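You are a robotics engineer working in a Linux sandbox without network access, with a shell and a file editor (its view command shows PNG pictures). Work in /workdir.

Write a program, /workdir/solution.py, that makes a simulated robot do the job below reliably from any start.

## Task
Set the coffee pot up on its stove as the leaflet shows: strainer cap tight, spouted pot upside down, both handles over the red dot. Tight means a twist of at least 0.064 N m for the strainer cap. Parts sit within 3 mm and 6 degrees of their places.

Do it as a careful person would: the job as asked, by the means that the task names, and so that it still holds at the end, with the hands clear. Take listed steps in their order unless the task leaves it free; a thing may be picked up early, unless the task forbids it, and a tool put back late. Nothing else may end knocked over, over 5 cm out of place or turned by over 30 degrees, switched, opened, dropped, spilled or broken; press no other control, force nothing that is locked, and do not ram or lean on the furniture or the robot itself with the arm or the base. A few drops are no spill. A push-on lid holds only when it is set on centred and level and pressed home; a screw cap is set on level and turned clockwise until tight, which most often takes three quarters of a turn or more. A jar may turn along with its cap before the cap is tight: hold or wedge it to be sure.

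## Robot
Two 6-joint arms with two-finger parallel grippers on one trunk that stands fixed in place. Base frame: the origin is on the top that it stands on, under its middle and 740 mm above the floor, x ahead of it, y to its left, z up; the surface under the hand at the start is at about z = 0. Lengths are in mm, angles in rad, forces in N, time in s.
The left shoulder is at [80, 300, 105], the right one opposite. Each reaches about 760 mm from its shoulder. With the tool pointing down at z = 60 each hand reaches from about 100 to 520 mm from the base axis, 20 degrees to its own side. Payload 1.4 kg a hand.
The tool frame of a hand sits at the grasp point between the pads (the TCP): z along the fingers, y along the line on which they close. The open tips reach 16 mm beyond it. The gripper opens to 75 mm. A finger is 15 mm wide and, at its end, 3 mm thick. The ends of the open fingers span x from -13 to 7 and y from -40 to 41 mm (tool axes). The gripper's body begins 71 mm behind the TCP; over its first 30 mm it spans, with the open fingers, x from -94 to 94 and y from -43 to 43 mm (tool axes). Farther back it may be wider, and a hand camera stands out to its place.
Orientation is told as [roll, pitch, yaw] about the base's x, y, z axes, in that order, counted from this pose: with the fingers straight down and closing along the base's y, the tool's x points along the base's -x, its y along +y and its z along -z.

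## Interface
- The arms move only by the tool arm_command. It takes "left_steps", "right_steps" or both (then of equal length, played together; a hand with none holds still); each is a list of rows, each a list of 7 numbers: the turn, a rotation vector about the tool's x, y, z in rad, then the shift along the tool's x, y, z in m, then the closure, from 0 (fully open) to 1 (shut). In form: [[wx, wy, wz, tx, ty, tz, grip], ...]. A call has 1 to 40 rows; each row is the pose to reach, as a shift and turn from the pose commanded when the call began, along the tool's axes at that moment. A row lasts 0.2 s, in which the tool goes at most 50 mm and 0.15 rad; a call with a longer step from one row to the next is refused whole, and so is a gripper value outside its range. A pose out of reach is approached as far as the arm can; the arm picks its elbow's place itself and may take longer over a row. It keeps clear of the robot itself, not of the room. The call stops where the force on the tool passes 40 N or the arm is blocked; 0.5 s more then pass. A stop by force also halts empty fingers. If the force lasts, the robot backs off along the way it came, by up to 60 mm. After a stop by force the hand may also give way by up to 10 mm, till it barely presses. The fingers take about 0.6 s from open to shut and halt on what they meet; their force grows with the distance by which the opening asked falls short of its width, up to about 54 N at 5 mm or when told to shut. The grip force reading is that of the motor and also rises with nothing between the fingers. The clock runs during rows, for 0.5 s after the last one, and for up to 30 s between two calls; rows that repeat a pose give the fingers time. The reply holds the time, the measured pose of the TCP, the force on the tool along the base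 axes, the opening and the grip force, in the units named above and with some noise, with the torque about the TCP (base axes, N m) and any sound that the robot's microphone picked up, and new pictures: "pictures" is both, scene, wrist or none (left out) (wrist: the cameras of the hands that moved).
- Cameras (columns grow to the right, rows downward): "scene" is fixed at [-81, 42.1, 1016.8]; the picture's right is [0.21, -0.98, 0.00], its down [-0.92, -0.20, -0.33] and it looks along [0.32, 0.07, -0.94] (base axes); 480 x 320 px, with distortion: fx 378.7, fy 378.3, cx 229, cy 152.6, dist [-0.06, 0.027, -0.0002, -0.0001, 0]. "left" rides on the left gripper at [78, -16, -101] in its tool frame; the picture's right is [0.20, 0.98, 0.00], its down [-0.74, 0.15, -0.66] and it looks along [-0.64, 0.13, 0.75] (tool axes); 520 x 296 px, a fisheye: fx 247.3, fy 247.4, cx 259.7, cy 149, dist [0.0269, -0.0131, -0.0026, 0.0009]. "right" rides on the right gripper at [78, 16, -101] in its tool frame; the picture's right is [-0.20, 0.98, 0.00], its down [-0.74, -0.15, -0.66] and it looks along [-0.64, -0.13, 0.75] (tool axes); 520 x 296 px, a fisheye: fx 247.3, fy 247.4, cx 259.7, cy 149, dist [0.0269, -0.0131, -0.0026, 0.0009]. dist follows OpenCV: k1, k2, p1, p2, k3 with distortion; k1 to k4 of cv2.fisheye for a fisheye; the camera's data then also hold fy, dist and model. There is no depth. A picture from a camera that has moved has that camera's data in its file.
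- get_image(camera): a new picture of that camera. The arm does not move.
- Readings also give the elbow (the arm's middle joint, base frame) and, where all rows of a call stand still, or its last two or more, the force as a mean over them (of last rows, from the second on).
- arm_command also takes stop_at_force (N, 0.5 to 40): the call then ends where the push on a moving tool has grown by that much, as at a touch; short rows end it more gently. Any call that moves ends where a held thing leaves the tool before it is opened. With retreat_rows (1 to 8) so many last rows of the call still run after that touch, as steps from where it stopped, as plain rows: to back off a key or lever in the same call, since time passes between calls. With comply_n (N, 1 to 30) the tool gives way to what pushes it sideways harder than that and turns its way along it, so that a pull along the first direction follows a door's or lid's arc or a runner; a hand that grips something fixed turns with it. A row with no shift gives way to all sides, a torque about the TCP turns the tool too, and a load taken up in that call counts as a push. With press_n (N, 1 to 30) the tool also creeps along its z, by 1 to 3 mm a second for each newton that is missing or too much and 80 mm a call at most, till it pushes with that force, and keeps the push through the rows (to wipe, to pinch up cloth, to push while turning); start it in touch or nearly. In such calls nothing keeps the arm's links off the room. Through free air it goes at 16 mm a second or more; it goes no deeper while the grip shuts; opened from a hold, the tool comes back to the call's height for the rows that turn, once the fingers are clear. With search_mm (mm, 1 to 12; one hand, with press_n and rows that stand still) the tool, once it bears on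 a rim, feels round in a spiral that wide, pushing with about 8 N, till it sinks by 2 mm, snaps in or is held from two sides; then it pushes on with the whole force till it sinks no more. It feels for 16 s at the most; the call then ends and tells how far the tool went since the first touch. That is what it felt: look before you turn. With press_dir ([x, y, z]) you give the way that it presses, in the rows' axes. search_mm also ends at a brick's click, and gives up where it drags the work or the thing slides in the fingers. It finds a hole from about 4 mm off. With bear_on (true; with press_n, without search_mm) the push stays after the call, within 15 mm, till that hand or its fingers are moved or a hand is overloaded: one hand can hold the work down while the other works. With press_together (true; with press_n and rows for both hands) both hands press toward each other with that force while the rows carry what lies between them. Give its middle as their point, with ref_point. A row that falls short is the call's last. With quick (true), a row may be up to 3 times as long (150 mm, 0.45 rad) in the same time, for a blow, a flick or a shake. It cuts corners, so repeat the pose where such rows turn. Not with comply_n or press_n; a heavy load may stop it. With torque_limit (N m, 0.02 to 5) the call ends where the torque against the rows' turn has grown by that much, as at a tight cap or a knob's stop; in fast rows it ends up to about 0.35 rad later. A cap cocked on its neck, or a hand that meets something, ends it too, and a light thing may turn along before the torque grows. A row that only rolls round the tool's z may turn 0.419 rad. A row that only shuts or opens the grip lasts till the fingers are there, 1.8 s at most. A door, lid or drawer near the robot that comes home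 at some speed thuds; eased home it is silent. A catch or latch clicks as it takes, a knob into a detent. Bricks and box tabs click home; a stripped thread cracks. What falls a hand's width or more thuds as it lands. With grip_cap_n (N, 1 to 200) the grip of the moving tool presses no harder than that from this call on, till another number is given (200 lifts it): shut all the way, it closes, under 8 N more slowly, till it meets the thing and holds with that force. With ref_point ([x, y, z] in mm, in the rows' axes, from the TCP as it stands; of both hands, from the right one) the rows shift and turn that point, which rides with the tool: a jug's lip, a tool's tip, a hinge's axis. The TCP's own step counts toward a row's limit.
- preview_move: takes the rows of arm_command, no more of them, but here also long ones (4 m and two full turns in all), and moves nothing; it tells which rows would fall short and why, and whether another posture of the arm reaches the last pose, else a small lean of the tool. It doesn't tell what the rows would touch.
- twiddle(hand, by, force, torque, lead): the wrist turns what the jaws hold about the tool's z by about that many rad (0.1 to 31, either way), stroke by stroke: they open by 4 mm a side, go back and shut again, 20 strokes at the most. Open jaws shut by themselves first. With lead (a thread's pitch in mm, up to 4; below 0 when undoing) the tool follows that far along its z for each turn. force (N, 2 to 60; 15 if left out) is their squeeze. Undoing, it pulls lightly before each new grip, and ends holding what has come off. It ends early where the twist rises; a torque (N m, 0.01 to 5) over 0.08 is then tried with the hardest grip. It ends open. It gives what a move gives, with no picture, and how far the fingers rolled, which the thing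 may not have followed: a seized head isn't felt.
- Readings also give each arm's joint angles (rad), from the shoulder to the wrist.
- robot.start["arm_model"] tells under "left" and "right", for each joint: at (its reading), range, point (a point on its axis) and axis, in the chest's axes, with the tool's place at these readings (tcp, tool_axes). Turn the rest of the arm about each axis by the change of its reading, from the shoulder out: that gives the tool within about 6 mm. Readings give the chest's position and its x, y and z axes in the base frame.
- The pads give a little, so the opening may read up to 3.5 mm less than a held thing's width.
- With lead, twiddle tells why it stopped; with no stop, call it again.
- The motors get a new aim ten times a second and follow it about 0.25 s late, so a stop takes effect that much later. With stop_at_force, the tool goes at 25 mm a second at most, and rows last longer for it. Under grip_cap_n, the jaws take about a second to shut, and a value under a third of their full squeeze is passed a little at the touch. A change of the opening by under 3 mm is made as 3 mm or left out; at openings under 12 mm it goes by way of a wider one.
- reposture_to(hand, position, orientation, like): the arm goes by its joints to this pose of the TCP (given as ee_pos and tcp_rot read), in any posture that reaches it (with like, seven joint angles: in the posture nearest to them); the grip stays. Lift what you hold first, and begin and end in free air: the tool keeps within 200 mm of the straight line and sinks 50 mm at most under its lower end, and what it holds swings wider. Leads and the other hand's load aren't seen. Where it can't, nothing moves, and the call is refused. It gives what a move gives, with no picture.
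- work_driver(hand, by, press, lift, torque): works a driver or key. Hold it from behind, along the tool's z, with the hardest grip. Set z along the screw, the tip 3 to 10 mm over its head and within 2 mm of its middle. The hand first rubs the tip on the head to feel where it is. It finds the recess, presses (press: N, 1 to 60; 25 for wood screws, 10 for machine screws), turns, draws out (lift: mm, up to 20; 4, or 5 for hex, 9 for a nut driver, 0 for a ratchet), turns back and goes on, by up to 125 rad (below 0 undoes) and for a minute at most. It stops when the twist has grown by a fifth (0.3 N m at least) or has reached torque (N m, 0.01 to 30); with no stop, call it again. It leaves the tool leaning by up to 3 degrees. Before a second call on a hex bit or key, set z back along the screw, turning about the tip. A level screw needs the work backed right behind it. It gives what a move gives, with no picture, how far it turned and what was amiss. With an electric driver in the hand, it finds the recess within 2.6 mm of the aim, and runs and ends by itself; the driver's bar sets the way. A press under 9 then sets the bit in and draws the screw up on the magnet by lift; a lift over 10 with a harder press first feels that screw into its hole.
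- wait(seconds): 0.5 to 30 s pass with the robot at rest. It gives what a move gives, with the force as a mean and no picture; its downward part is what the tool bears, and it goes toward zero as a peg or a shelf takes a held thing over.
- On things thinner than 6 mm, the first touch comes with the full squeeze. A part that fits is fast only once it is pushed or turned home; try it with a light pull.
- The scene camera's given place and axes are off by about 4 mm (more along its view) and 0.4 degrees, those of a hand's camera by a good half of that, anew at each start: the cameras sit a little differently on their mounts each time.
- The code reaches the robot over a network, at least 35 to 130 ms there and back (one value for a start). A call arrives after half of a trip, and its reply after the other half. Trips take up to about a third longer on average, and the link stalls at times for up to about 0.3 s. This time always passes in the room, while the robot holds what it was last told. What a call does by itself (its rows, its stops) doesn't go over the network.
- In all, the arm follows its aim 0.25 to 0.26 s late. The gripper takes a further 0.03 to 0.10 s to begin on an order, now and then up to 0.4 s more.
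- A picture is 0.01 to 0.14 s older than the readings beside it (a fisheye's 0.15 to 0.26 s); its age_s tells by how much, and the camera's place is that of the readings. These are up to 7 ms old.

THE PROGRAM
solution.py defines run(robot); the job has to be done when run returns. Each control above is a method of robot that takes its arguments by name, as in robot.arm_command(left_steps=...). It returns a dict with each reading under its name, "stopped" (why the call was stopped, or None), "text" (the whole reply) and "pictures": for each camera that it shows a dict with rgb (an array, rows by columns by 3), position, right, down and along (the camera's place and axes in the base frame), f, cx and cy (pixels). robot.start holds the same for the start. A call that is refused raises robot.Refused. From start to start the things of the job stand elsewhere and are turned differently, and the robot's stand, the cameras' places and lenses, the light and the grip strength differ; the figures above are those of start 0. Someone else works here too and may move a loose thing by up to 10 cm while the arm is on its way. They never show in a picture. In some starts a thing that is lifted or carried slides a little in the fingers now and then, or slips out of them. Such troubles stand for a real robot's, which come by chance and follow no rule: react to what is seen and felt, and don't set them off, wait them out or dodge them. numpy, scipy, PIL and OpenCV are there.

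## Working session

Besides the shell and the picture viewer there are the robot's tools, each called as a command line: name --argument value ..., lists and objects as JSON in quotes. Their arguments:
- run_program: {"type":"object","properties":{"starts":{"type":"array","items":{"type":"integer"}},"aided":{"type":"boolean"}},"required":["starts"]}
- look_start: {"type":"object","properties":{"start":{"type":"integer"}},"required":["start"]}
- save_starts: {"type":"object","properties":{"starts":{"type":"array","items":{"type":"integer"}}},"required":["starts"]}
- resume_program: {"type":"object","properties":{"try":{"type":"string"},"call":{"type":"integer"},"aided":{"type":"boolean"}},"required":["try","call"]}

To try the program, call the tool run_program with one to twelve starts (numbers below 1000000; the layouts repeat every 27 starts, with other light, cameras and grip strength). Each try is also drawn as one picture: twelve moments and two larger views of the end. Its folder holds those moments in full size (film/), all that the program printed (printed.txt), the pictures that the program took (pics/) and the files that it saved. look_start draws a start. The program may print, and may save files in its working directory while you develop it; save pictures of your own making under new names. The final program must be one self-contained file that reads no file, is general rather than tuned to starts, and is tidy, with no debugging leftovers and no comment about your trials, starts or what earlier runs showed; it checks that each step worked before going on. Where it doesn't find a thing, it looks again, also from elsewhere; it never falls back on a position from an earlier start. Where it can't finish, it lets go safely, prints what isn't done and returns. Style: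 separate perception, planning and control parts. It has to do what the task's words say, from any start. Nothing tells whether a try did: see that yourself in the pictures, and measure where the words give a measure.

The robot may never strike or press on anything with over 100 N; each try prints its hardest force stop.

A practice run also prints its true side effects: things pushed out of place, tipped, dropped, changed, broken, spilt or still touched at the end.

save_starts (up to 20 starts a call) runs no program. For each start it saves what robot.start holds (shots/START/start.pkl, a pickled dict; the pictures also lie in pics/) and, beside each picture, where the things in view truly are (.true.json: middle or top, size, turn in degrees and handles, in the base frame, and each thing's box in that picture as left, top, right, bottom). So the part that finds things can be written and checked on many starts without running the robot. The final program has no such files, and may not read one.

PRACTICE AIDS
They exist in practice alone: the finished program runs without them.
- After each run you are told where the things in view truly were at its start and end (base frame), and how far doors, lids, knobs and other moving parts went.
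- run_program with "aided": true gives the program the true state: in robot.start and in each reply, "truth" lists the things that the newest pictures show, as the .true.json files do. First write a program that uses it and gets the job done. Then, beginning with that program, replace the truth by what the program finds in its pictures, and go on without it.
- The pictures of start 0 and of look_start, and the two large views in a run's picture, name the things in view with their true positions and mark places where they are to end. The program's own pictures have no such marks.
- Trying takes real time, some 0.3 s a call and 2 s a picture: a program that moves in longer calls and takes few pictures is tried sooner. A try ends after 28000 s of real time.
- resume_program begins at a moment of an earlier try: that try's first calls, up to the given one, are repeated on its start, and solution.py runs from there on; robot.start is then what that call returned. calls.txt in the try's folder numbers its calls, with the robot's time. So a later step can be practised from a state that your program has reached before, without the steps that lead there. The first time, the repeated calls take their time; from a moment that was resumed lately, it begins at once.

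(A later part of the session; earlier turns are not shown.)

```bash
cd /workdir && cat src/3_perception.py src/4_tracking.py
```

```text
# ======================================================================================
# Perception: pictures
# ======================================================================================

def ramp(values, start, end):
    return np.clip((values - start) / (end - start), 0, 1)


def sample(image, pixels, outside=0.0):
    pixels = np.asarray(pixels, np.float32)
    rows = pixels.reshape(len(pixels), -1, 2)
    return cv2.remap(image, rows[..., 0], rows[..., 1], cv2.INTER_LINEAR,
                     borderValue=outside).reshape(pixels.shape[:-1])


class Picture:
    """A picture with its lens, balanced on the colour of the table."""

    def __init__(self, data, usual_wood=None):
        axes = np.array([data["right"], data["down"], data["along"]], float).T
        self.pose = pose(data["position"], Rotation.from_matrix(axes).as_matrix())
        self.focal = np.array([data["f"], data.get("fy", data["f"])])
        self.centre = np.array([data["cx"], data["cy"]])
        self.distortion = np.array(data.get("dist", np.zeros(5)), float)
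        self.is_fisheye = data.get("model") == "fisheye"
        rgb = np.asarray(data["rgb"], np.float32) + 4
        self.wood = self.table_colour(rgb, usual_wood)
        self.balanced = rgb / self.wood
        red, green, blue = np.moveaxis(self.balanced * np.float32([165, 135, 95]), -1, 0)
        self.channels = [(red + 2 * green + blue) / 4, red - blue, red - green, blue.copy()]
        self.usable = np.ones(rgb.shape[:2], np.float32)
        if self.is_fisheye:
            rows, columns = np.indices(rgb.shape[:2])
            self.usable[np.hypot(columns - self.centre[0], rows - self.centre[1]) > 250] = 0

    @staticmethod
    def table_colour(rgb, usual):
        red, green, blue = np.moveaxis(rgb, -1, 0)
        tint, hue = (red - blue) / (red + blue), (green - blue) / np.maximum(red - blue, 1)
        wood = (tint > 0.13) & (tint < 0.45) & (hue > 0.48) & (hue < 0.9) & (green > 70)
        if wood.mean() < 0.05:
            return np.float32([169, 139, 99]) if usual is None else usual
        return np.median(rgb[wood], axis=0)

    def pixels(self, points):
        """Where points, given in the camera's frame, show; far outside where they cannot."""
        x, y, z = np.moveaxis(points, -1, 0)
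        k = self.distortion
        if self.is_fisheye:
            radius = np.hypot(x, y) + 1e-9
            angle = np.arctan2(radius, z)
            square = angle ** 2
            scale = angle * (1 + square * (k[0] + square * (k[1] + square * (k[2] + square * k[3])))) / radius
            flat, is_seen = np.stack([x * scale, y * scale], -1), angle < 1.4
        else:
            x, y = x / np.maximum(z, 1), y / np.maximum(z, 1)
            square = x * x + y * y
            scale = 1 + square * (k[0] + square * (k[1] + square * k[4]))
            flat = np.stack([x * scale + 2 * k[2] * x * y + k[3] * (square + 2 * x * x),
                             y * scale + 2 * k[3] * x * y + k[2] * (square + 2 * y * y)], -1)
            is_seen = square < 2.2
        return np.where(is_seen[..., None], flat * self.focal + self.centre, -999.0)

    def project(self, points):
        return self.pixels(carry(inverse(self.pose), points))

    def mask_hull(self, points, grow=0):
        """Marks the hull of points, given in the camera's frame, as of no use."""
        pixels = self.pixels(points)
        pixels = pixels[pixels[:, 0] > -900]
        if len(pixels) > 2:
            hull = cv2.convexHull(np.round(pixels).astype(np.int32))
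            cv2.fillConvexPoly(self.usable, hull, 0)
            if grow:
                cv2.polylines(self.usable, [hull], True, 0, 2 * grow)

    def mask_balls(self, balls):
        for *centre, radius in balls:
            centre = carry(inverse(self.pose), centre)
            if centre[2] > 1.5 * radius:
                self.mask_hull(centre + ring(radius, 0, 10))

    def mask_solids(self, solids):
        for solid in solids:
            self.mask_hull(carry(inverse(self.pose), solid.outline()))

    def mask_fingers(self, tool_in_camera, opening):
        for side, k in itertools.product((-1, 1), range(len(FINGER_PROFILE) - 1)):
            corners = [(x, side * (opening / 2 + y), z) for z, back, front, thick in FINGER_PROFILE[k:k + 2]
                       for x in (back, front) for y in (0, thick)]
            self.mask_hull(carry(tool_in_camera, corners), grow=4)
        self.mask_hull(carry(tool_in_camera, lattice((-98, 10), range(-70, 71, 20), (-66, -90))))

    def materials(self):
        """For each material, from -1 to 1 how well a pixel agrees with it; 0 where hidden."""
        red, green, blue = np.moveaxis(np.log(cv2.GaussianBlur(self.balanced, (0, 0), 0.5)), -1, 0)
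        light, cold = green, blue - red
        reddish = red - green + 0.35 * cold
        metal = ramp(cold, 0.2, 0.4)
        brown = ramp(reddish, 0.02, 0.06) * ramp(light, -0.1, -0.35) * ramp(cold, 0.48, 0.36)
        black = ramp(light, -0.35, -0.75)
        brass = ramp(cold, -0.05, -0.28) * ramp(reddish, 0.1, 0.03)
        chances = {
            "metal": metal, "thin metal": ramp(cold, 0.04, 0.2), "bright metal": metal * ramp(light, -0.55, -0.25),
            "brown": brown, "black": black, "brass": brass, "red": ramp(reddish, 0.12, 0.24),
            "wood": ramp(cold, 0.32, 0.14) * (1 - black) * ramp(reddish, 0.09, 0.05) * (1 - 0.5 * brass)}
        return {name: ((2 * chance - 1) * self.usable).astype(np.float32)
                for name, chance in chances.items()}


# ======================================================================================
# Perception: finding things by their colours
# ======================================================================================

Find = namedtuple("Find", "score x y yaw")


def find(picture, materials, patches, area, step, turns, strictness=0.5, count=1):
    """The best places on the table, within (x0, y0, x1, y1), for a set of coloured patches."""
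    margin = int(max(norm(points[:, :2]).max() for _, points in patches) / step) + 2
    xs, ys = np.arange(area[0], area[2], step), np.arange(area[1], area[3], step)
    grid = np.stack(np.meshgrid(area[0] + step * np.arange(-margin, len(xs) + margin),
                                area[1] + step * np.arange(-margin, len(ys) + margin), [0.0],
                                indexing="ij"), -1)[:, :, 0]
    layers = {(material, z): sample(materials[material], picture.project(grid + (0, 0, z)))
              for material, points in patches for z in set(points[:, 2])}
    best, best_yaw = np.full((len(xs), len(ys)), -1.0), np.zeros((len(xs), len(ys)))
    for yaw in np.arange(turns) * 2 * pi / turns:
        agreements = []
        for material, points in patches:
            cells = np.round(carry(upright(yaw=yaw), points) / step).astype(int) + margin
            agreements.append(sum(layers[material, z][i:i + len(xs), j:j + len(ys)]
                                  for (i, j, _), z in zip(cells, points[:, 2])) / len(points))
        score = (1 - strictness) * np.mean(agreements, 0) + strictness * np.min(agreements, 0)
        best_yaw[score > best] = yaw
        best = np.maximum(best, score)
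    best = cv2.GaussianBlur(best, (0, 0), 0.7)
    finds = []
    for _ in range(count):
        i, j = np.unravel_index(best.argmax(), best.shape)
        finds.append(Find(float(best[i, j]), xs[i], ys[j], best_yaw[i, j]))
        best[np.hypot(*np.meshgrid(xs - xs[i], ys - ys[j], indexing="ij")) < 45] = -1
    return finds


# ======================================================================================
# Perception: fitting a thing's edges in a close picture
# ======================================================================================

# pose: the thing in the camera's frame. information, pull: the normal equations of a twist
# from that pose. met: how many edge points were found, and support: their share. surprise: the
# squared distance from the guess, in standard deviations. slopes: how a twist moves the points.
Fit = namedtuple("Fit", "pose information pull met support surprise slopes")

# These edges show only against some backgrounds or from close by, so they count for no support.
FAINT = ("foot", "close", "flank")


class Outline:
    """The points on a thing's edges that can be seen from an eye, in the thing's frame."""

    def __init__(self, edges, eye, is_on_table):
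        parts = []
        for group, edge in enumerate(edges):
            points, outward = edge.points, edge.outward
            if edge.side in ("rod", "flank"):
                outward = unit(np.cross(edge.tangent, eye - points)) * outward.sum(1)[:, None]
                points = points + outward
            view = unit(eye - points)
            facing = (view * unit(outward)).sum(1)
            is_seen = {"far": facing < -0.02, "near": facing > 0.05, "foot": (facing > 0.05) & (not is_on_table),
                       "close": norm(eye - points) < 170}.get(edge.side, facing < 2)
            if edge.side not in ("rod", "flank", "arch"):
                is_seen &= (view * np.cross(outward, edge.tangent)).sum(1) > 0.1
            labels = np.tile([group, edge.channel, edge.look, edge.side in FAINT], (len(points), 1))
            points = points + edge.drift * facing[:, None] * outward
            parts.append(np.hstack([points, outward, edge.tangent, labels])[is_seen])
        self.rows = np.vstack(parts)

    def keep(self, which):
        self.rows = self.rows[which]

    @property
    def points(self):
        return self.rows[:, :3]

    @property
    def groups(self):
        return self.rows[:, 9].astype(int)

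    @property
    def is_faint(self):
        return self.rows[:, 12] > 0

    def is_grey_on_grey(self, picture, pixels, normals):
        """Which points of a metal rim have no warm colour on either side, and so cannot show."""
        sides = [sample(picture.channels[WARMTH], pixels + offset * normals) for offset in (-3, 3)]
        return (self.rows[:, 10] == WARMTH) & (np.maximum(*sides) < 28)

    def trace(self, picture, in_camera):
        """The points' pixels, their normals, and how a twist moves them along these."""
        points = carry(in_camera, self.points)
        pixels = picture.pixels(points)
        slopes = np.stack([picture.pixels(points + 0.1 * axis) - pixels for axis in in_camera[:3, :3].T], -1) * 10
        along = unit(np.einsum("nij,nj->ni", slopes, self.rows[:, 6:9]))
        normals = along[:, ::-1] * (1, -1)
        normals *= np.sign(np.einsum("ni,nij,nj->n", normals, slopes, self.rows[:, 3:6]))[:, None]
        shifts = np.einsum("ni,nij->nj", normals, slopes)
        return pixels, normals, np.hstack([shifts, np.cross(self.points, shifts)])

    def steps(self, picture, pixels, normals, reach):
        """Offsets along the normals, and at each the step in the picture that the edge should make."""
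        offsets = np.arange(-reach - 3, reach + 3.1, 0.5)
        spots = (pixels[:, None, None] + offsets[:, None, None] * normals[:, None, None]
                 + np.array([[-1], [0], [1]]) * (normals[:, ::-1] * (1, -1))[:, None, None])
        profiles = np.array([sample(channel, spots).mean(-1) for channel in picture.channels[:BLUE]])
        slopes = 2 * gaussian_filter1d(profiles, 1.4, order=1)
        own, looks = (self.rows[:, 10].astype(int), np.arange(len(spots))), self.rows[:, 11:12]
        change = np.hypot(slopes[BRIGHTNESS], 0.7 * slopes[WARMTH])
        before = np.pad(maximum_filter1d(change, 11), ((0, 0), (11, 0)))[:, :-11]
        steps = np.select([looks == DARK_LINE, looks == END_OF_SMOOTH],
                          [6 * gaussian_filter1d(profiles[own], 1.8, order=2), (change - 2) * ramp(before, 7, 3.5)],
                          looks * slopes[own])
        return offsets[6:-6], (steps * (sample(picture.usable, spots[:, :, 1]) > 0.99))[:, 6:-6]


def best_twist(offsets, steps, slopes, spread):
    """Searches, by ever closer random draws, for the twist that lays the most points on edges."""
    random = np.random.default_rng(0)
    merit = np.clip(steps / 9, 0, 1)
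    root = np.linalg.cholesky(spread + 1e-10 * np.eye(6))
    slopes = slopes @ root
    draws = np.vstack([np.zeros(6), 1.3 * random.normal(size=(2500, 6))])
    for blur in (3, 2, 1.5, 1, 0.5):
        cells = np.round((slopes @ draws.T - offsets[0]) * 2).astype(int).clip(-1, len(offsets))
        table = np.pad(gaussian_filter1d(merit, blur, axis=1), ((0, 0), (0, 1)))
        scores = np.take_along_axis(table, cells, 1).sum(0) - 0.25 * (draws ** 2).sum(1)
        best = draws[np.argsort(-scores)[:25]]
        jitter = random.multivariate_normal(np.zeros(6), 0.4 * np.cov(best.T) + 1e-4 * np.eye(6), 500)
        draws = np.vstack([best, np.repeat(best, 20, 0) + jitter])
    return root @ draws[0]


def nearest_edges(offsets, steps):
    """For each point the offset of the best step near it, and whether there is one."""
    rows = np.arange(len(steps))
    inner = steps[:, 1:-1]
    is_peak = (inner >= steps[:, :-2]) & (inner > steps[:, 2:]) & (inner > 3.5)
    peak = np.argmax(is_peak * inner * np.exp(-0.5 * (offsets[1:-1] / 1.2) ** 2), 1)
    before, top, after = (steps[rows, peak + k] for k in range(3))
    fine = 0.25 * (before - after) / np.minimum(before - 2 * top + after, -1e-6)
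    return np.where(is_peak[rows, peak], offsets[peak + 1] + fine, 9.0), is_peak[rows, peak]


def edge_biases(groups, normals):
    """How far, in pixels, each edge as a whole may seem grown, shifted or flattened."""
    x, y = normals.T
    shapes = np.column_stack([0.25 * np.ones_like(x), 0.15 * normals, 0.2 * (x * x - y * y), 0.4 * x * y])
    return np.hstack([shapes * (groups == group)[:, None] for group in np.unique(groups)] + [0.1 * normals])


def fit_edges(picture, outline, guess, spread):
    """Fits an outline, from a guess of its pose in the camera with a covariance."""
    pixels, normals, slopes = outline.trace(picture, guess)
    doubt = np.sqrt(np.einsum("ni,ij,nj->n", slopes, spread, slopes).max())
    fitted = guess
    if doubt > 0.5:
        reach = int(min(3.5 * doubt + 2, 20))
        fitted = guess @ from_twist(best_twist(*outline.steps(picture, pixels, normals, reach), slopes, spread))
    for tolerance in (1.5, 1.0, 0.6, 0.45, 0.45):
        pixels, normals, slopes = outline.trace(picture, fitted)
        misses, is_found = nearest_edges(*outline.steps(picture, pixels, normals, 3))
        weights = is_found / (1 + (misses / tolerance) ** 2) / 0.6 ** 2
        columns = np.hstack([slopes, edge_biases(outline.groups, normals)])
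        normal = (columns.T * weights) @ np.column_stack([columns, misses])
        side = np.linalg.solve(normal[6:, 6:-1] + np.eye(len(normal) - 6), normal[6:])
        reduced = normal[:6] - normal[:6, 6:-1] @ side
        information, pull = reduced[:, :6], reduced[:, -1]
        moved = to_twist(inverse(guess) @ fitted)
        twist = np.linalg.solve(np.eye(6) + spread @ information, spread @ pull - moved)
        fitted, pull = fitted @ from_twist(twist), pull - information @ twist
    moved = to_twist(inverse(guess) @ fitted)
    surprise = moved @ np.linalg.solve(spread + 1e-10 * np.eye(6), moved)
    is_shown = (sample(picture.usable, pixels) > 0.99) & ~outline.is_faint
    is_met = is_shown & (np.abs(misses) < 0.8)
    is_due = is_met | (is_shown & ~outline.is_grey_on_grey(picture, pixels, normals))
    support = is_met.sum() / max(is_due.sum(), 0.45 * is_shown.sum(), 10)
    return Fit(fitted, information, pull, (np.abs(misses) < 0.8).sum(), support, surprise, slopes[is_shown])


def pixels_between(fit, other):
    """How far apart two fits of a thing lay the greater part of its edges."""
    return np.percentile(np.abs(fit.slopes @ to_twist(inverse(fit.pose) @ other.pose)), 80)


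# ======================================================================================
# Perception: the estimate of where everything truly is
# ======================================================================================

def spread_of(across, up, tilt, yaw):
    return np.array([across, across, up, tilt, tilt, yaw])


JOINT_PLAY = np.array([0.002, 0.002, 0.002, 0.004, 0.004, 0.004])
ARM_ERRORS = {
    "base": spread_of(15, 6, 0.015, 0.012), "camera": np.array([2, 2, 2, 0.004, 0.004, 0.004]),
    "offset": np.array([0.03, 0.03, 0.03, 0.05, 0.05, 0.05]), "play": JOINT_PLAY,
    "gain": np.full(6, 0.003), "sag": np.array([0, 0.004, 0.004, 0.01, 0.01, 0.01])}


def gravity_torques(tool, points, axes):
    """Roughly what the arm's own weight puts on each joint, in N m."""
    centres = np.array([(points[1] + points[2]) / 2, (points[2] + points[3]) / 2, points[3], points[4],
                        0.6 * points[5] + 0.4 * tool[:3, 3]])
    weights = np.array([0.01, 0.009, 0.004, 0.004, 0.008])
    beyond = np.triu(np.ones((6, 5)), -1) * weights
    levers = beyond @ centres - beyond.sum(1)[:, None] * points
    return levers[:, 0] * axes[:, 1] - levers[:, 1] * axes[:, 0]


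class World:
    """A Kalman filter over the arms' errors and the things' poses.

    Each thing is kept in the frame of its parent: the table (None), a hand or another thing.
    """

    def __init__(self):
        names = [(hand, kind) for hand in HANDS for kind in ARM_ERRORS] + list(THINGS)
        self.slot = {name: slice(6 * k, 6 * k + 6) for k, name in enumerate(names)}
        self.covariance = np.zeros((6 * len(names), 6 * len(names)))
        self.joints, self.parent, self.value = {}, {}, {}
        for hand, kind in names[:-len(THINGS)]:
            self.value[hand, kind] = np.zeros(6)
            self.loosen((hand, kind), ARM_ERRORS[kind])
        for hand in HANDS:
            self.parent[hand, "base"], self.value[hand, "base"] = None, pose(FOOT[hand])
            self.parent[hand, "camera"], self.value[hand, "camera"] = hand, CAMERA_IN_TOOL[hand]
        for hand in HANDS:
            # Straight ahead of its foot an arm reads its position within a few millimetres.
            ahead = pose(FOOT[hand] + (300, 0, 90), DOWN)
            self.joints[hand] = joints_for(hand, ahead)
            self.correct(hand, None, ahead, np.diag([1, 1, 1, 0, 0, 0]) / 3 ** 2)

    # --- reading the estimate

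    def things(self):
        return [name for name in THINGS if name in self.parent]

    def held_by(self, hand):
        return next((name for name in self.things() if self.parent[name] == hand), None)

    def with_riders(self, name):
        """A thing and all that it carries."""
        return [name] + [rider for other in self.things() if self.parent[other] == name
                         for rider in self.with_riders(other)]

    def joint_terms(self, hand, q):
        return {"offset": 1.0, "play": 1.0, "gain": q - (0, 0.3, 1.3, 1.2, pi / 2, 0),
                "sag": gravity_torques(*arm_chain(hand, q))}

    def joint_error(self, hand, q):
        return sum(term * self.value[hand, kind] for kind, term in self.joint_terms(hand, q).items())

    def tool_at(self, hand, q):
        """The true pose of the tool at these joint readings."""
        return self.value[hand, "base"] @ pose(-FOOT[hand]) @ tool_pose(hand, q + self.joint_error(hand, q))

    def joints_at(self, hand, tool):
        """The joint readings at which the tool truly has this pose; None beyond reach."""
        true = joints_for(hand, pose(FOOT[hand]) @ inverse(self.value[hand, "base"]) @ tool)
        if true is None:
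            return None
        return true - self.joint_error(hand, true - self.value[hand, "offset"])

    def pose_of(self, name):
        if name is None:
            return np.eye(4)
        if name in HANDS:
            return self.tool_at(name, self.joints[name])
        return self.pose_of(self.parent[name]) @ self.value[name]

    def slopes_of(self, name):
        """How the errors of the estimate twist a frame, in its own axes."""
        if name is None:
            return np.zeros((6, len(self.covariance)))
        if name in HANDS:
            q = self.joints[name]
            true = q + self.joint_error(name, q)
            tool = tool_pose(name, true)
            slopes = adjoint(inverse(tool) @ pose(FOOT[name])) @ self.slopes_of((name, "base"))
            by_joint = np.kron(np.eye(2), tool[:3, :3].T) @ jacobian(name, true)
            for kind, term in self.joint_terms(name, q).items():
                slopes[:, self.slot[name, kind]] = by_joint * term
            return slopes
        slopes = adjoint(inverse(self.value[name])) @ self.slopes_of(self.parent[name])
        slopes[:, self.slot[name]] += np.eye(6)
        return slopes

    def relative(self, name, seen_from):
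        """The pose of one frame in another, with its slopes."""
        between = inverse(self.pose_of(seen_from)) @ self.pose_of(name)
        return between, self.slopes_of(name) - adjoint(inverse(between)) @ self.slopes_of(seen_from)

    def doubt(self, name, seen_from):
        slopes = self.relative(name, seen_from)[1]
        return slopes @ self.covariance @ slopes.T

    # --- changing it

    def slack(self, name, spread):
        """The covariance of a small move: by the tool's axes for a held thing, by the table's for a loose one."""
        axes = np.eye(4)
        if name in THINGS and self.parent[name] in HANDS:
            axes = inverse(self.value[name])
        elif name in THINGS and self.parent[name] is None:
            axes = pose(rotation=self.value[name][:3, :3].T)
        return covariance_in(axes, np.diag(np.square(spread)))

    def loosen(self, name, spread):
        self.covariance[self.slot[name], self.slot[name]] += self.slack(name, spread)

    def put(self, name, parent, local, spread):
        """Forgets what was known of a thing's pose and starts anew."""
        self.parent[name], self.value[name] = parent, local
        self.covariance[self.slot[name]] = self.covariance[:, self.slot[name]] = 0
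        self.loosen(name, spread)

    def hand_over(self, name, parent):
        """From now on the thing moves with another parent."""
        local, slopes = self.relative(name, parent)
        change = np.eye(len(self.covariance))
        change[self.slot[name]] = slopes
        self.covariance = change @ self.covariance @ change.T
        self.parent[name], self.value[name] = parent, local

    def rest(self, name, height, play):
        """Takes in that a part stands level on its parent, at a height and about on its axis."""
        seated = upright(z=height, yaw=yaw_of(self.value[name]))
        self.correct(name, self.parent[name], seated, np.diag(spread_of(play, 0.25, 0.003, np.inf) ** -2))

    def move_joints(self, hand, q):
        """Takes in new readings. The play in a joint is renewed as it turns."""
        kept = np.exp(-np.abs(q - self.joints[hand]) / 0.15)
        slot = self.slot[hand, "play"]
        self.joints[hand] = q
        self.value[hand, "play"] = self.value[hand, "play"] * kept
        self.covariance[slot] *= kept[:, None]
        self.covariance[:, slot] *= kept
        self.loosen((hand, "play"), JOINT_PLAY * np.sqrt(1 - kept ** 2))

    def correct(self, name, seen_from, measured, information, pull=np.zeros(6)):
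        """Takes in a measurement of one frame's pose in another."""
        total = np.zeros(len(self.covariance))
        for _ in range(3):
            between, slopes = self.relative(name, seen_from)
            miss = to_twist(inverse(between) @ measured) + slopes @ total
            shared = self.covariance @ slopes.T
            gain = shared @ np.linalg.inv(np.eye(6) + information @ slopes @ shared)
            change = gain @ (information @ miss + pull) - total
            total += change
            for key, value in self.value.items():
                step = change[self.slot[key]]
                self.value[key] = value @ from_twist(step) if value.ndim == 2 else value + step
        self.covariance -= gain @ information @ shared.T
        self.covariance = (self.covariance + self.covariance.T) / 2
```

```bash
cd /workdir && cat src/5_eyes.py src/7_control.py
```

```text
# ======================================================================================
# Perception: from pictures to the estimate
# ======================================================================================

TABLE_AREA = (-200, -860, 760, 860)
SEARCH_ORDER = {"stove": 0.48, "burner": 0.28, "boiler": 0.45, "pot": 0.45, "basket": 0.4, "cap": 0.38}

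# How a thing may move unnoticed, and from how many pixels on that is believed.
SLID_IN_FINGERS, PUSHED_ON_SEAT = (np.array([2.5, 0.3, 3, 0.015, 0.1, 0.06]), 1.0), (spread_of(3, 4, 0.1, 0.12), 2.0)


def on_table(across, yaw):
    """The doubt about a thing that stands on the table."""
    return spread_of(across, 0.05, 0.0005, yaw)


# A part that has fallen lies flat on the table, or on or against something low.
FLAT, PROPPED = on_table(60, 0.6), spread_of(60, 8, 0.2, 0.6)


def trust(fit):
    return 0.0 if fit is None or fit.surprise > 30 else fit.support


class Eyes:
    """Keeps the estimate up to date from pictures."""

    def __init__(self, world):
        self.world = world
        self.opening = dict.fromkeys(HANDS, FULL_OPENING)
        self.wood = {}
        self.leaflet = None
        self.fixtures = MAST + ARM_STANDS
        self.confirmed, self.fallen = set(), set()
        self.mistakes = []
        self.barred = {hand: [] for hand in HANDS}
        self.table_points = [(0.0, 0.0), *(foot[:2] for foot in FOOT.values())]

    def balls_of(self, hand):
        return arm_balls(hand, self.world.joints[hand], finger_balls(self.opening[hand]), self.world.pose_of(hand))

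    def solids_of(self, name):
        frame = self.world.pose_of(name)
        return [solid.placed(frame) for solid in THINGS[name].solids]

    def prepare(self, camera, data):
        """The picture, with what the fingers hide marked in it."""
        picture = Picture(data, self.wood.get(camera))
        self.wood[camera] = picture.wood
        if camera in HANDS:
            self.world.move_joints(camera, joints_for(camera, picture.pose @ inverse(CAMERA_IN_TOOL[camera])))
            picture.pose = self.world.pose_of((camera, "camera"))
            picture.mask_fingers(inverse(self.world.value[camera, "camera"]), self.opening[camera])
        return picture

    def find_leaflet(self, picture):
        found = find(picture, self.materials_in(picture), LEAFLET_PATCHES, (-500, -1000, 1000, 1000), 12, 90, 0.2)[0]
        if found.score > 0.2:
            self.leaflet = upright(found.x, found.y, 0, found.yaw)
            # The wall is taken to be close behind the leaflet, unless the arms are farther back.
            balls = np.vstack([self.balls_of(hand) for hand in HANDS])
            depth = max(WALL_BEHIND_LEAFLET, (carry(inverse(self.leaflet), balls[:, :3])[:, 1] + balls[:, 3]).max() + 15)
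            self.fixtures += [solid.placed(self.leaflet) for solid in LEAFLET_SOLIDS + [WALL.placed(upright(y=depth))]]

    def materials_in(self, picture):
        """The materials in a picture, but for the robot's own and those that are printed on the leaflet."""
        usable = picture.usable.copy()
        picture.mask_solids(MAST + ARM_STANDS)
        for hand in HANDS:
            picture.mask_balls(self.balls_of(hand))
        if self.leaflet is not None:
            picture.mask_solids([solid.placed(self.leaflet) for solid in LEAFLET_SOLIDS])
        materials, picture.usable = picture.materials(), usable
        return materials

    def map_table(self, picture):
        """Notes where a picture shows bare table."""
        spots = lattice(range(60, 500, 20), range(-460, 461, 20), [0])
        wood = sample(self.materials_in(picture)["wood"], picture.project(spots[:, None] + ring(20, 0, 12)))
        self.table_points += list(spots[wood.min(1) > 0.3, :2])

    def is_on_table(self, spot, margin):
        things = [self.world.pose_of(name)[:2, 3] for name in self.confirmed if self.world.parent[name] is None]
        hull = cv2.convexHull(np.float32(self.table_points + things))
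        return cv2.pointPolygonTest(hull, (float(spot[0]), float(spot[1])), True) > margin

    def finds(self, picture, materials, name, area, step, count):
        """Where the colours tell of a thing within an area: scores, spots on the table, and postures."""
        postures = POSTURES[name] if name in self.fallen else POSTURES[name][:1]
        if name in self.fallen:
            materials = dict(materials, wood=np.maximum(materials["wood"], materials["brown"]))
        for posture in postures:
            patches = [(material, carry(posture.rest, points).round(1)) for material, points in posture.patches]
            turns = 180 // step if THINGS[name].has_yaw or is_lying(posture.rest) else 1
            for found in find(picture, materials, patches, area, step, turns, count=count):
                spot = upright(found.x, found.y, 0, found.yaw)
                if not self.is_taken(spot, name):
                    yield found.score, spot, posture

    def scan(self, picture, doubt, strictness=1.0):
        """Searches the whole table for the things that are not known yet."""
        materials, fixtures = self.materials_in(picture), SolidSet(self.fixtures)
        for name in [name for name in SEARCH_ORDER if name not in self.world.things()]:
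            kinds = CANS if name in CANS and name not in self.fallen else [name]
            finds = [found for kind in kinds for found in self.finds(picture, materials, kind, TABLE_AREA, 4, 5)]
            for score, spot, posture in sorted(finds, key=lambda found: -found[0]):
                is_mistake = any(other in kinds and norm(wrong - spot[:2, 3]) < 30 for other, wrong in self.mistakes)
                if (score > strictness * SEARCH_ORDER[name] and not is_mistake
                        and fixtures.distances(carry(spot, [(0, 0, 30)])).min() > 10):
                    self.world.put(name, None, spot @ posture.rest, on_table(doubt, 0.12))
                    break

    def lose(self, name):
        """Takes in that a thing is not where it was. A part may have fallen."""
        self.confirmed.discard(name)
        self.fallen |= {name} & set(PARTS)
        self.mistakes = []

    def forget(self, name):
        """Gives up a thing's place. It is not taken to be there again."""
        place = middle_of(name, self.world.pose_of(name))
        for lost in self.world.with_riders(name):
            if lost in self.confirmed:
                self.lose(lost)
            del self.world.parent[lost]
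        self.mistakes.append((name, place[:2]))

    def unevenness(self, picture, name):
        """How mottled a can's top is: the boiler is open there, the pot shows its flat bottom."""
        points = np.vstack([ring(radius, 60, radius) for radius in range(3, 25, 3)])
        pixels = picture.project(carry(self.world.pose_of(name), points))
        is_shown = sample(picture.usable, pixels) > 0.99
        light = np.log(sample(cv2.GaussianBlur(picture.channels[BLUE], (0, 0), 1), pixels, 1.0))[is_shown]
        x, y, _ = points[is_shown].T
        terms = np.column_stack([x ** 0, x, y, x * x, x * y, y * y])
        return np.abs(light - terms @ np.linalg.lstsq(terms, light, rcond=None)[0]).mean()

    def outline_of(self, name, picture, in_camera):
        """The thing's edges that nothing hides."""
        eye = inverse(in_camera)[:3, 3]
        outline = Outline(posture_of(name, picture.pose @ in_camera).edges, eye, self.world.parent[name] is None)
        points = carry(picture.pose @ in_camera, outline.points)
        is_hidden = sample(picture.usable, picture.project(points)) < 0.5 if len(points) else np.zeros(0, bool)
        for solid in THINGS[name].solids:
            is_hidden |= solid.hides(outline.points, eye, -1.5)
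        for other in set(self.world.things()) - {name}:
            for solid in self.solids_of(other):
                is_hidden |= solid.hides(points, picture.pose[:3, 3], 0.5)
        outline.keep(~is_hidden)
        return outline

    def fit(self, name, picture, guess, spread):
        outline = self.outline_of(name, picture, guess)
        if (~outline.is_faint).sum() < 12 or norm(guess[:3, 3]) > 450:
            return None
        fit = fit_edges(picture, outline, guess, spread)
        return fit if len(fit.slopes) else None

    def observe(self, hand, picture, wanted):
        """Fits what a hand's picture shows, and searches for the wanted things. Returns those found."""
        world, seen = self.world, set()
        for name in dict.fromkeys([*wanted, *(name for name in THINGS if name in self.confirmed)]):
            if world.parent[name] is not None:
                is_seen = self.follow(hand, picture, name, may_have_slipped=name in wanted)
            else:
                is_sure = np.trace(world.doubt(name, (hand, "camera"))[:3, :3]) < 8 ** 2
                is_seen = is_sure and self.follow(hand, picture, name)
                if not is_seen and (name in wanted or (is_sure and self.is_gone(hand, picture, name))):
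                    is_seen = self.seek(hand, picture, name)
            if is_seen:
                seen.add(name)
        return seen

    def fit_in_place(self, hand, picture, name, shift=np.zeros(6), sunk=0.0):
        """Fits a thing about where it is expected, or so much lower, allowing for a shift."""
        world, camera = self.world, (hand, "camera")
        picture.pose = world.pose_of(camera)
        spread = world.doubt(name, camera) + world.slack(name, shift)
        return self.fit(name, picture, world.relative(name, camera)[0] @ upright(z=-sunk), spread)

    def is_gone(self, hand, picture, name):
        """Whether a thing's place is in plain view, and the thing is not there."""
        fit = self.fit_in_place(hand, picture, name)
        return fit is not None and len(fit.slopes) > 30 and fit.support < 0.25

    def follow(self, hand, picture, name, may_have_slipped=False):
        """Corrects the estimate by a thing that is about where it is expected. Tells whether it is."""
        fit = self.fit_in_place(hand, picture, name)
        if may_have_slipped and fit is not None and trust(fit) < 0.8:
            is_held = self.world.parent[name] in HANDS
            shift, least = SLID_IN_FINGERS if is_held else PUSHED_ON_SEAT
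            fits = {sunk: self.fit_in_place(hand, picture, name, shift, sunk)
                    for sunk in np.arange(0, GRIP_DEPTH[name] if is_held and trust(fit) < 0.5 else 1, 5)}
            sunk, shifted = max(fits.items(), key=lambda item: trust(item[1]) - 0.004 * item[0])
            if trust(shifted) > max(trust(fit) + 0.2, 0.65):
                if trust(fit) == 0 or pixels_between(fit, shifted) > least:
                    self.world.value[name] = self.world.value[name] @ upright(z=-sunk)
                    self.world.loosen(name, shift)
                    fit = shifted
                elif trust(fit) < 0.5:
                    return True
        if trust(fit) < 0.5:
            return False
        self.world.correct(name, (hand, "camera"), fit.pose, fit.information, fit.pull)
        return True

    def guesses(self, picture, name, reach=130):
        """Places round a thing's last one at which it may be: each with its posture, and the doubt about it."""
        last = self.world.pose_of(name)
        x, y, _ = middle_of(name, last)
        area = (x - reach, y - reach, x + reach, y + reach)
        for score, spot, posture in self.finds(picture, self.materials_in(picture), name, area, 3, 3):
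            if THINGS[name].has_yaw:
                turns = [0]
            else:
                turns = np.arange(12) * pi / 6 if is_lying(posture.rest) else [yaw_of(last)]
            if score > 0.2:
                for turn, doubt in itertools.product(turns, (FLAT, PROPPED) if name in self.fallen else [FLAT]):
                    yield spot @ upright(yaw=turn) @ posture.rest, posture, doubt

    def seek(self, hand, picture, name):
        """Searches the table round a thing's last place for it, and fits it there."""
        world, camera, fits = self.world, (hand, "camera"), []
        picture.pose = world.pose_of(camera)
        for place, posture, doubt in self.guesses(picture, name):
            guess = inverse(picture.pose) @ place
            fit = self.fit(name, picture, guess, self.spread_after_find(name, camera, guess, posture, doubt))
            if fit and fit.support > 0.55:
                fits.append((fit.met * fit.support * (1 if doubt is FLAT else 0.8), fit, place, doubt))
        if fits:
            _, fit, place, doubt = max(fits, key=lambda entry: entry[0])
            miss = to_twist(inverse(world.relative(name, camera)[0]) @ fit.pose)
            expected = world.doubt(name, camera) + np.diag(spread_of(0.5, 2, 0.03, 0.03) ** 2)
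            if miss @ np.linalg.solve(expected, miss) > 16:
                world.put(name, None, place, doubt)
            world.correct(name, camera, fit.pose, fit.information, fit.pull)
        return bool(fits)

    def is_taken(self, spot, name):
        """Whether another thing is known to be over a spot. A fallen part may lie on the stove's board."""
        solids = [solid for other in self.world.things() if other != name and self.world.parent[other] is None
                  for solid in self.solids_of(other)]
        if name in self.fallen and "stove" in self.world.things():
            solids[0] = cylinder(28, 0, 67).placed(self.world.pose_of("stove"))
        return bool(solids) and SolidSet(solids).distances(carry(spot, [(0, 0, 10)])).min() < 12

    def spread_after_find(self, name, camera, guess, posture, doubt):
        """What stays of a doubt once it is known where in the picture a thing shows, and about how it is turned."""
        shown = pose(posture.patches[0][1].mean(0))
        ray, up = unit(inverse(guess @ shown)[:3, 3]), posture.rest[2, :3]
        across = (np.eye(3) - np.outer(ray, ray)) @ adjoint(inverse(shown))[:3]
        information = across.T @ across / 3 ** 2
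        information[3:, 3:] += np.outer(up, up) / (0.08 if THINGS[name].has_yaw else 0.16) ** 2
        spread = (covariance_in(inverse(guess), self.world.doubt(camera, None))
                  + covariance_in(inverse(posture.rest), np.diag(doubt ** 2)))
        return np.linalg.solve(np.eye(6) + spread @ information, spread)
# ======================================================================================
# Control
# ======================================================================================

# The most that a row moves: the TCP in mm, the tool and any joint in rad.
BRISK, CARRYING, GENTLE = (38, 0.125, 0.16), (22, 0.08, 0.11), (5, 0.04, 0.04)
MAX_ROWS = 40


class Lag:
    """How far each joint stays behind its command: by a bias, and by friction against its way."""

    def __init__(self):
        self.values = np.column_stack([[0, 0, 0.004, 0, 0, 0], [0.005, 0.009, 0.009, 0.008, 0.005, 0.006]])
        self.covariances = np.tile(np.diag([0.004, 0.002]) ** 2, (6, 1, 1))

    def expected(self, ways):
        return self.values[:, 0] - ways * self.values[:, 1]

    def loosen(self, bias):
        self.covariances += np.diag([bias, bias / 4]) ** 2

    def learn(self, ways, lags, scatter):
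        for j in np.nonzero(ways)[0]:
            row = np.array([1.0, -ways[j]])
            shared = self.covariances[j] @ row
            gain = shared / (row @ shared + scatter ** 2)
            self.values[j] += gain * np.clip(lags[j] - row @ self.values[j], -0.01, 0.01)
            self.covariances[j] -= np.outer(gain, shared)
        self.values[:, 1] = self.values[:, 1].clip(0.001, 0.03)


class Arm:
    """Drives one arm, so that its tool truly gets where it is sent."""

    def __init__(self, robot, eyes, hand):
        self.robot, self.eyes, self.world, self.hand = robot, eyes, eyes.world, hand
        self.lag = Lag()
        self.commanded = None
        self.closure = 0.0
        self.take(robot.start)

    @property
    def joints(self):
        return self.world.joints[self.hand]

    @property
    def tool(self):
        return self.world.pose_of(self.hand)

    @property
    def opening(self):
        return self.eyes.opening[self.hand]

    @property
    def resting_command(self):
        return self.joints - self.lag.expected(0)

    def take(self, reply):
        """Takes in the readings; the TCP's position is finer than the joint angles."""
        q = np.array(reply[f"{self.hand}_joint angles"], float)[MOVING_JOINTS]
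        miss = reply[f"{self.hand}_ee_pos"] - tool_pose(self.hand, q)[:3, 3]
        self.world.move_joints(self.hand, q + np.linalg.pinv(jacobian(self.hand, q)[:3]) @ miss)
        self.eyes.opening[self.hand] = float(reply[f"{self.hand}_gripper_width"])
        self.reply = reply

    def anchor(self):
        """Commands the pose that the arm has, so that its command is known."""
        self.commanded = tool_pose(self.hand, self.resting_command)
        angles = Rotation.from_matrix(self.commanded[:3, :3] @ DOWN).as_euler("xyz")
        try:
            self.take(self.robot.reposture_to(hand=self.hand, position=self.commanded[:3, 3].tolist(),
                                              orientation=angles.tolist()))
        except self.robot.Refused:
            self.lag.loosen(0.01)

    def play(self, commands, closures=None, **options):
        """Sends joint commands as rows."""
        if self.commanded is None:
            self.anchor()
        tools = [tool_pose(self.hand, q) for q in commands]
        closures = [self.closure] * len(tools) if closures is None else closures
        twists = [to_twist(inverse(self.commanded) @ tool) for tool in tools]
        rows = [[*map(float, twist[3:]), *map(float, twist[:3] / 1000), float(closure)]
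                for twist, closure in zip(twists, closures)]
        try:
            reply = self.robot.arm_command(**{f"{self.hand}_steps": rows}, **options)
        except self.robot.Refused as refusal:
            self.commanded = None
            raise Trouble(f"a move of the {self.hand} arm was refused: {refusal}") from refusal
        self.take(reply)
        self.commanded, self.closure = tools[-1], closures[-1]
        if "would meet" in reply["text"]:
            self.eyes.barred[self.hand].append(commands[-1])
        if reply["stopped"] or "out of reach" in reply["text"]:
            self.commanded = None
            raise Trouble(f"the {self.hand} arm was stopped: {reply['stopped'] or 'out of reach'}")

    def timed(self, waypoints, speed):
        """Splits joint waypoints into runs of rows, each with a soft start and end."""
        tools = [tool_pose(self.hand, q) for q in waypoints]
        twists = np.array([to_twist(inverse(a) @ b) for a, b in zip(tools, tools[1:])])
        steps = np.column_stack([norm(twists[:, :3]), norm(twists[:, 3:]), np.abs(np.diff(waypoints, axis=0)).max(1)])
        clock = np.concatenate([[0], np.cumsum((steps / speed).max(1) + 1e-6)])
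        runs = int(max(clock[-1] / (MAX_ROWS - 8), norm(twists[:, 3:]).sum() / 2.8)) + 1
        length = clock[-1] / runs
        count = next(n for n in range(1, MAX_ROWS) if self.paces(n).sum() >= length)
        times = np.cumsum(self.paces(count)) * length / self.paces(count).sum()
        return [np.column_stack([np.interp(run * length + times, clock, joint) for joint in waypoints.T])
                for run in range(runs)]

    @staticmethod
    def paces(count):
        return np.minimum(np.minimum(np.arange(1, count + 1), np.arange(count, 0, -1)) / 3, 1)

    def waypoints(self, tools):
        joints = [self.world.joints_at(self.hand, tool) for tool in tools]
        if not all(map(is_in_range, joints)):
            raise Trouble(f"a pose is out of the {self.hand} arm's reach")
        return np.array(joints)

    def leading(self, start, run):
        """Commands that lead each joint by its lag, and the way in which each joint turns last."""
        commands, ways, turning_point = [], np.zeros(6), start
        for q in run:
            has_moved = (np.abs(q - turning_point) > 0.0004) | ((q - turning_point) * ways > 0)
            ways = np.where(has_moved, np.sign(q - turning_point), ways)
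            turning_point = np.where(has_moved, q, turning_point)
            commands.append(q - self.lag.expected(ways))
        return commands, ways

    def follow(self, tools, speed, is_free=True, look=False):
        """Goes through true poses of the tool; at the end the joints slacken."""
        runs = self.timed(np.vstack([self.joints, self.waypoints(tools)]), speed)
        for run in runs:
            start = self.joints
            commands, ways = self.leading(start, run)
            self.play(commands + [commands[-1], commands[-1], run[-1] - self.lag.expected(0)],
                      **({"pictures": "wrist"} if look and run is runs[-1] else {}))
            if is_free:
                extent = min(norm(run[-1] - start), 0.5)
                self.lag.loosen(0.0004 + 0.004 * extent)
                self.lag.learn(ways, self.joints - commands[-1], 0.003 + 0.008 * extent)

    def go(self, tool, speed=GENTLE, **options):
        self.follow(straight_line(self.tool, tool), speed, **options)

    def press_along(self, tools, push):
        """Follows poses while pressing straight down with a force, which stays on.

        Returns the clockwise twist that the hand then exerts, with the friction of its joints, in N m.
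        """
        run = self.waypoints(tools)
        commands = [command + press_offset(self.hand, q, push) for command, q in zip(self.leading(run[0], run)[0], run)]
        self.play(self.ramp_to(commands[0]) + commands[1:] + commands[-1:] * 3)
        return self.reply[f"{self.hand}_wrist_torque"][2]

    def ramp_to(self, command):
        if self.commanded is None:
            self.anchor()
        start = joints_for(self.hand, self.commanded)
        return list(np.linspace(start, command, min(int(np.abs(command - start).max() / 0.025), 25) + 2)[1:])

    def relax(self):
        """Takes a push off."""
        self.play(self.ramp_to(self.resting_command))

    def set_opening(self, opening, rows=3, **options):
        closures = np.linspace(self.closure, 1 - np.clip(opening / FULL_OPENING, 0, 1), rows + 1)[1:].tolist()
        self.play([self.resting_command] * (rows + 2), closures + closures[-1:] * 2, **options)
        self.lag.loosen(0.002)

    def picture(self):
        """The hand's newest picture."""
        pictures = self.reply.get("pictures") or self.robot.get_image(camera=self.hand)["pictures"]
        self.reply = {}
        return self.eyes.prepare(self.hand, pictures[self.hand])


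class Crew:
    """Both arms, and what is known of the table."""

    def __init__(self, robot):
        self.robot = robot
        self.world = World()
        self.eyes = Eyes(self.world)
        self.arms = {hand: Arm(robot, self.eyes, hand) for hand in HANDS}
        self.last_picture = None

    def space(self, hand):
        return Space(self.eyes, hand).mind_other_arm(self.eyes)

    def hands_by_distance(self, name):
        return sorted(HANDS, key=lambda hand: norm(self.world.pose_of(name)[:3, 3] - FOOT[hand]))

    def nearest_hand(self, name):
        return min(HANDS, key=lambda hand: norm(self.world.pose_of(name)[:3, 3] - self.world.pose_of(hand)[:3, 3]))

    def travel(self, hand, tool, margin=ROUTE_MARGIN, look=False):
        """Goes to a pose round everything in the way; if need be, the other arm makes more room."""
        arm = self.arms[hand]
        try:
            route = self.space(hand).route(arm.tool, tool, margin)
        except Trouble:
            self.park(other_hand(hand), 1.3)
            route = self.space(hand).route(arm.tool, tool, margin / 2)
        arm.follow(route, CARRYING if self.world.held_by(hand) else BRISK, look=look)

    def park(self, hand, swing=0.5):
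        """Draws an arm up and outward, out of the other one's way."""
        arm, space = self.arms[hand], self.space(hand)
        tool = parking_place(space, swing)
        if norm(to_twist(inverse(arm.tool) @ tool)) > 30:
            try:
                route = space.route(arm.tool, tool, 25)
            except Trouble:
                route = space.route(arm.tool, tool, ROUTE_MARGIN / 2)
            arm.follow(route, BRISK)

    def look(self, hand, *wanted):
        """Takes in a picture of a hand's camera. Returns the things that were found in it."""
        self.last_picture = self.arms[hand].picture()
        return self.eyes.observe(hand, self.last_picture, wanted)

    def view(self, hand, name, turn=0.0, margin=25):
        """Goes to look at a thing from close by. Tells whether it was found; None if out of reach."""
        self.park(other_hand(hand))
        point = carry(self.world.pose_of(name), (0, 0, THINGS[name].height / 2))
        tool = best_view(self.space(hand), point, margin, turn)
        if tool is None:
            return None
        self.travel(hand, tool, margin, look=True)
        return name in self.look(hand, name)
```

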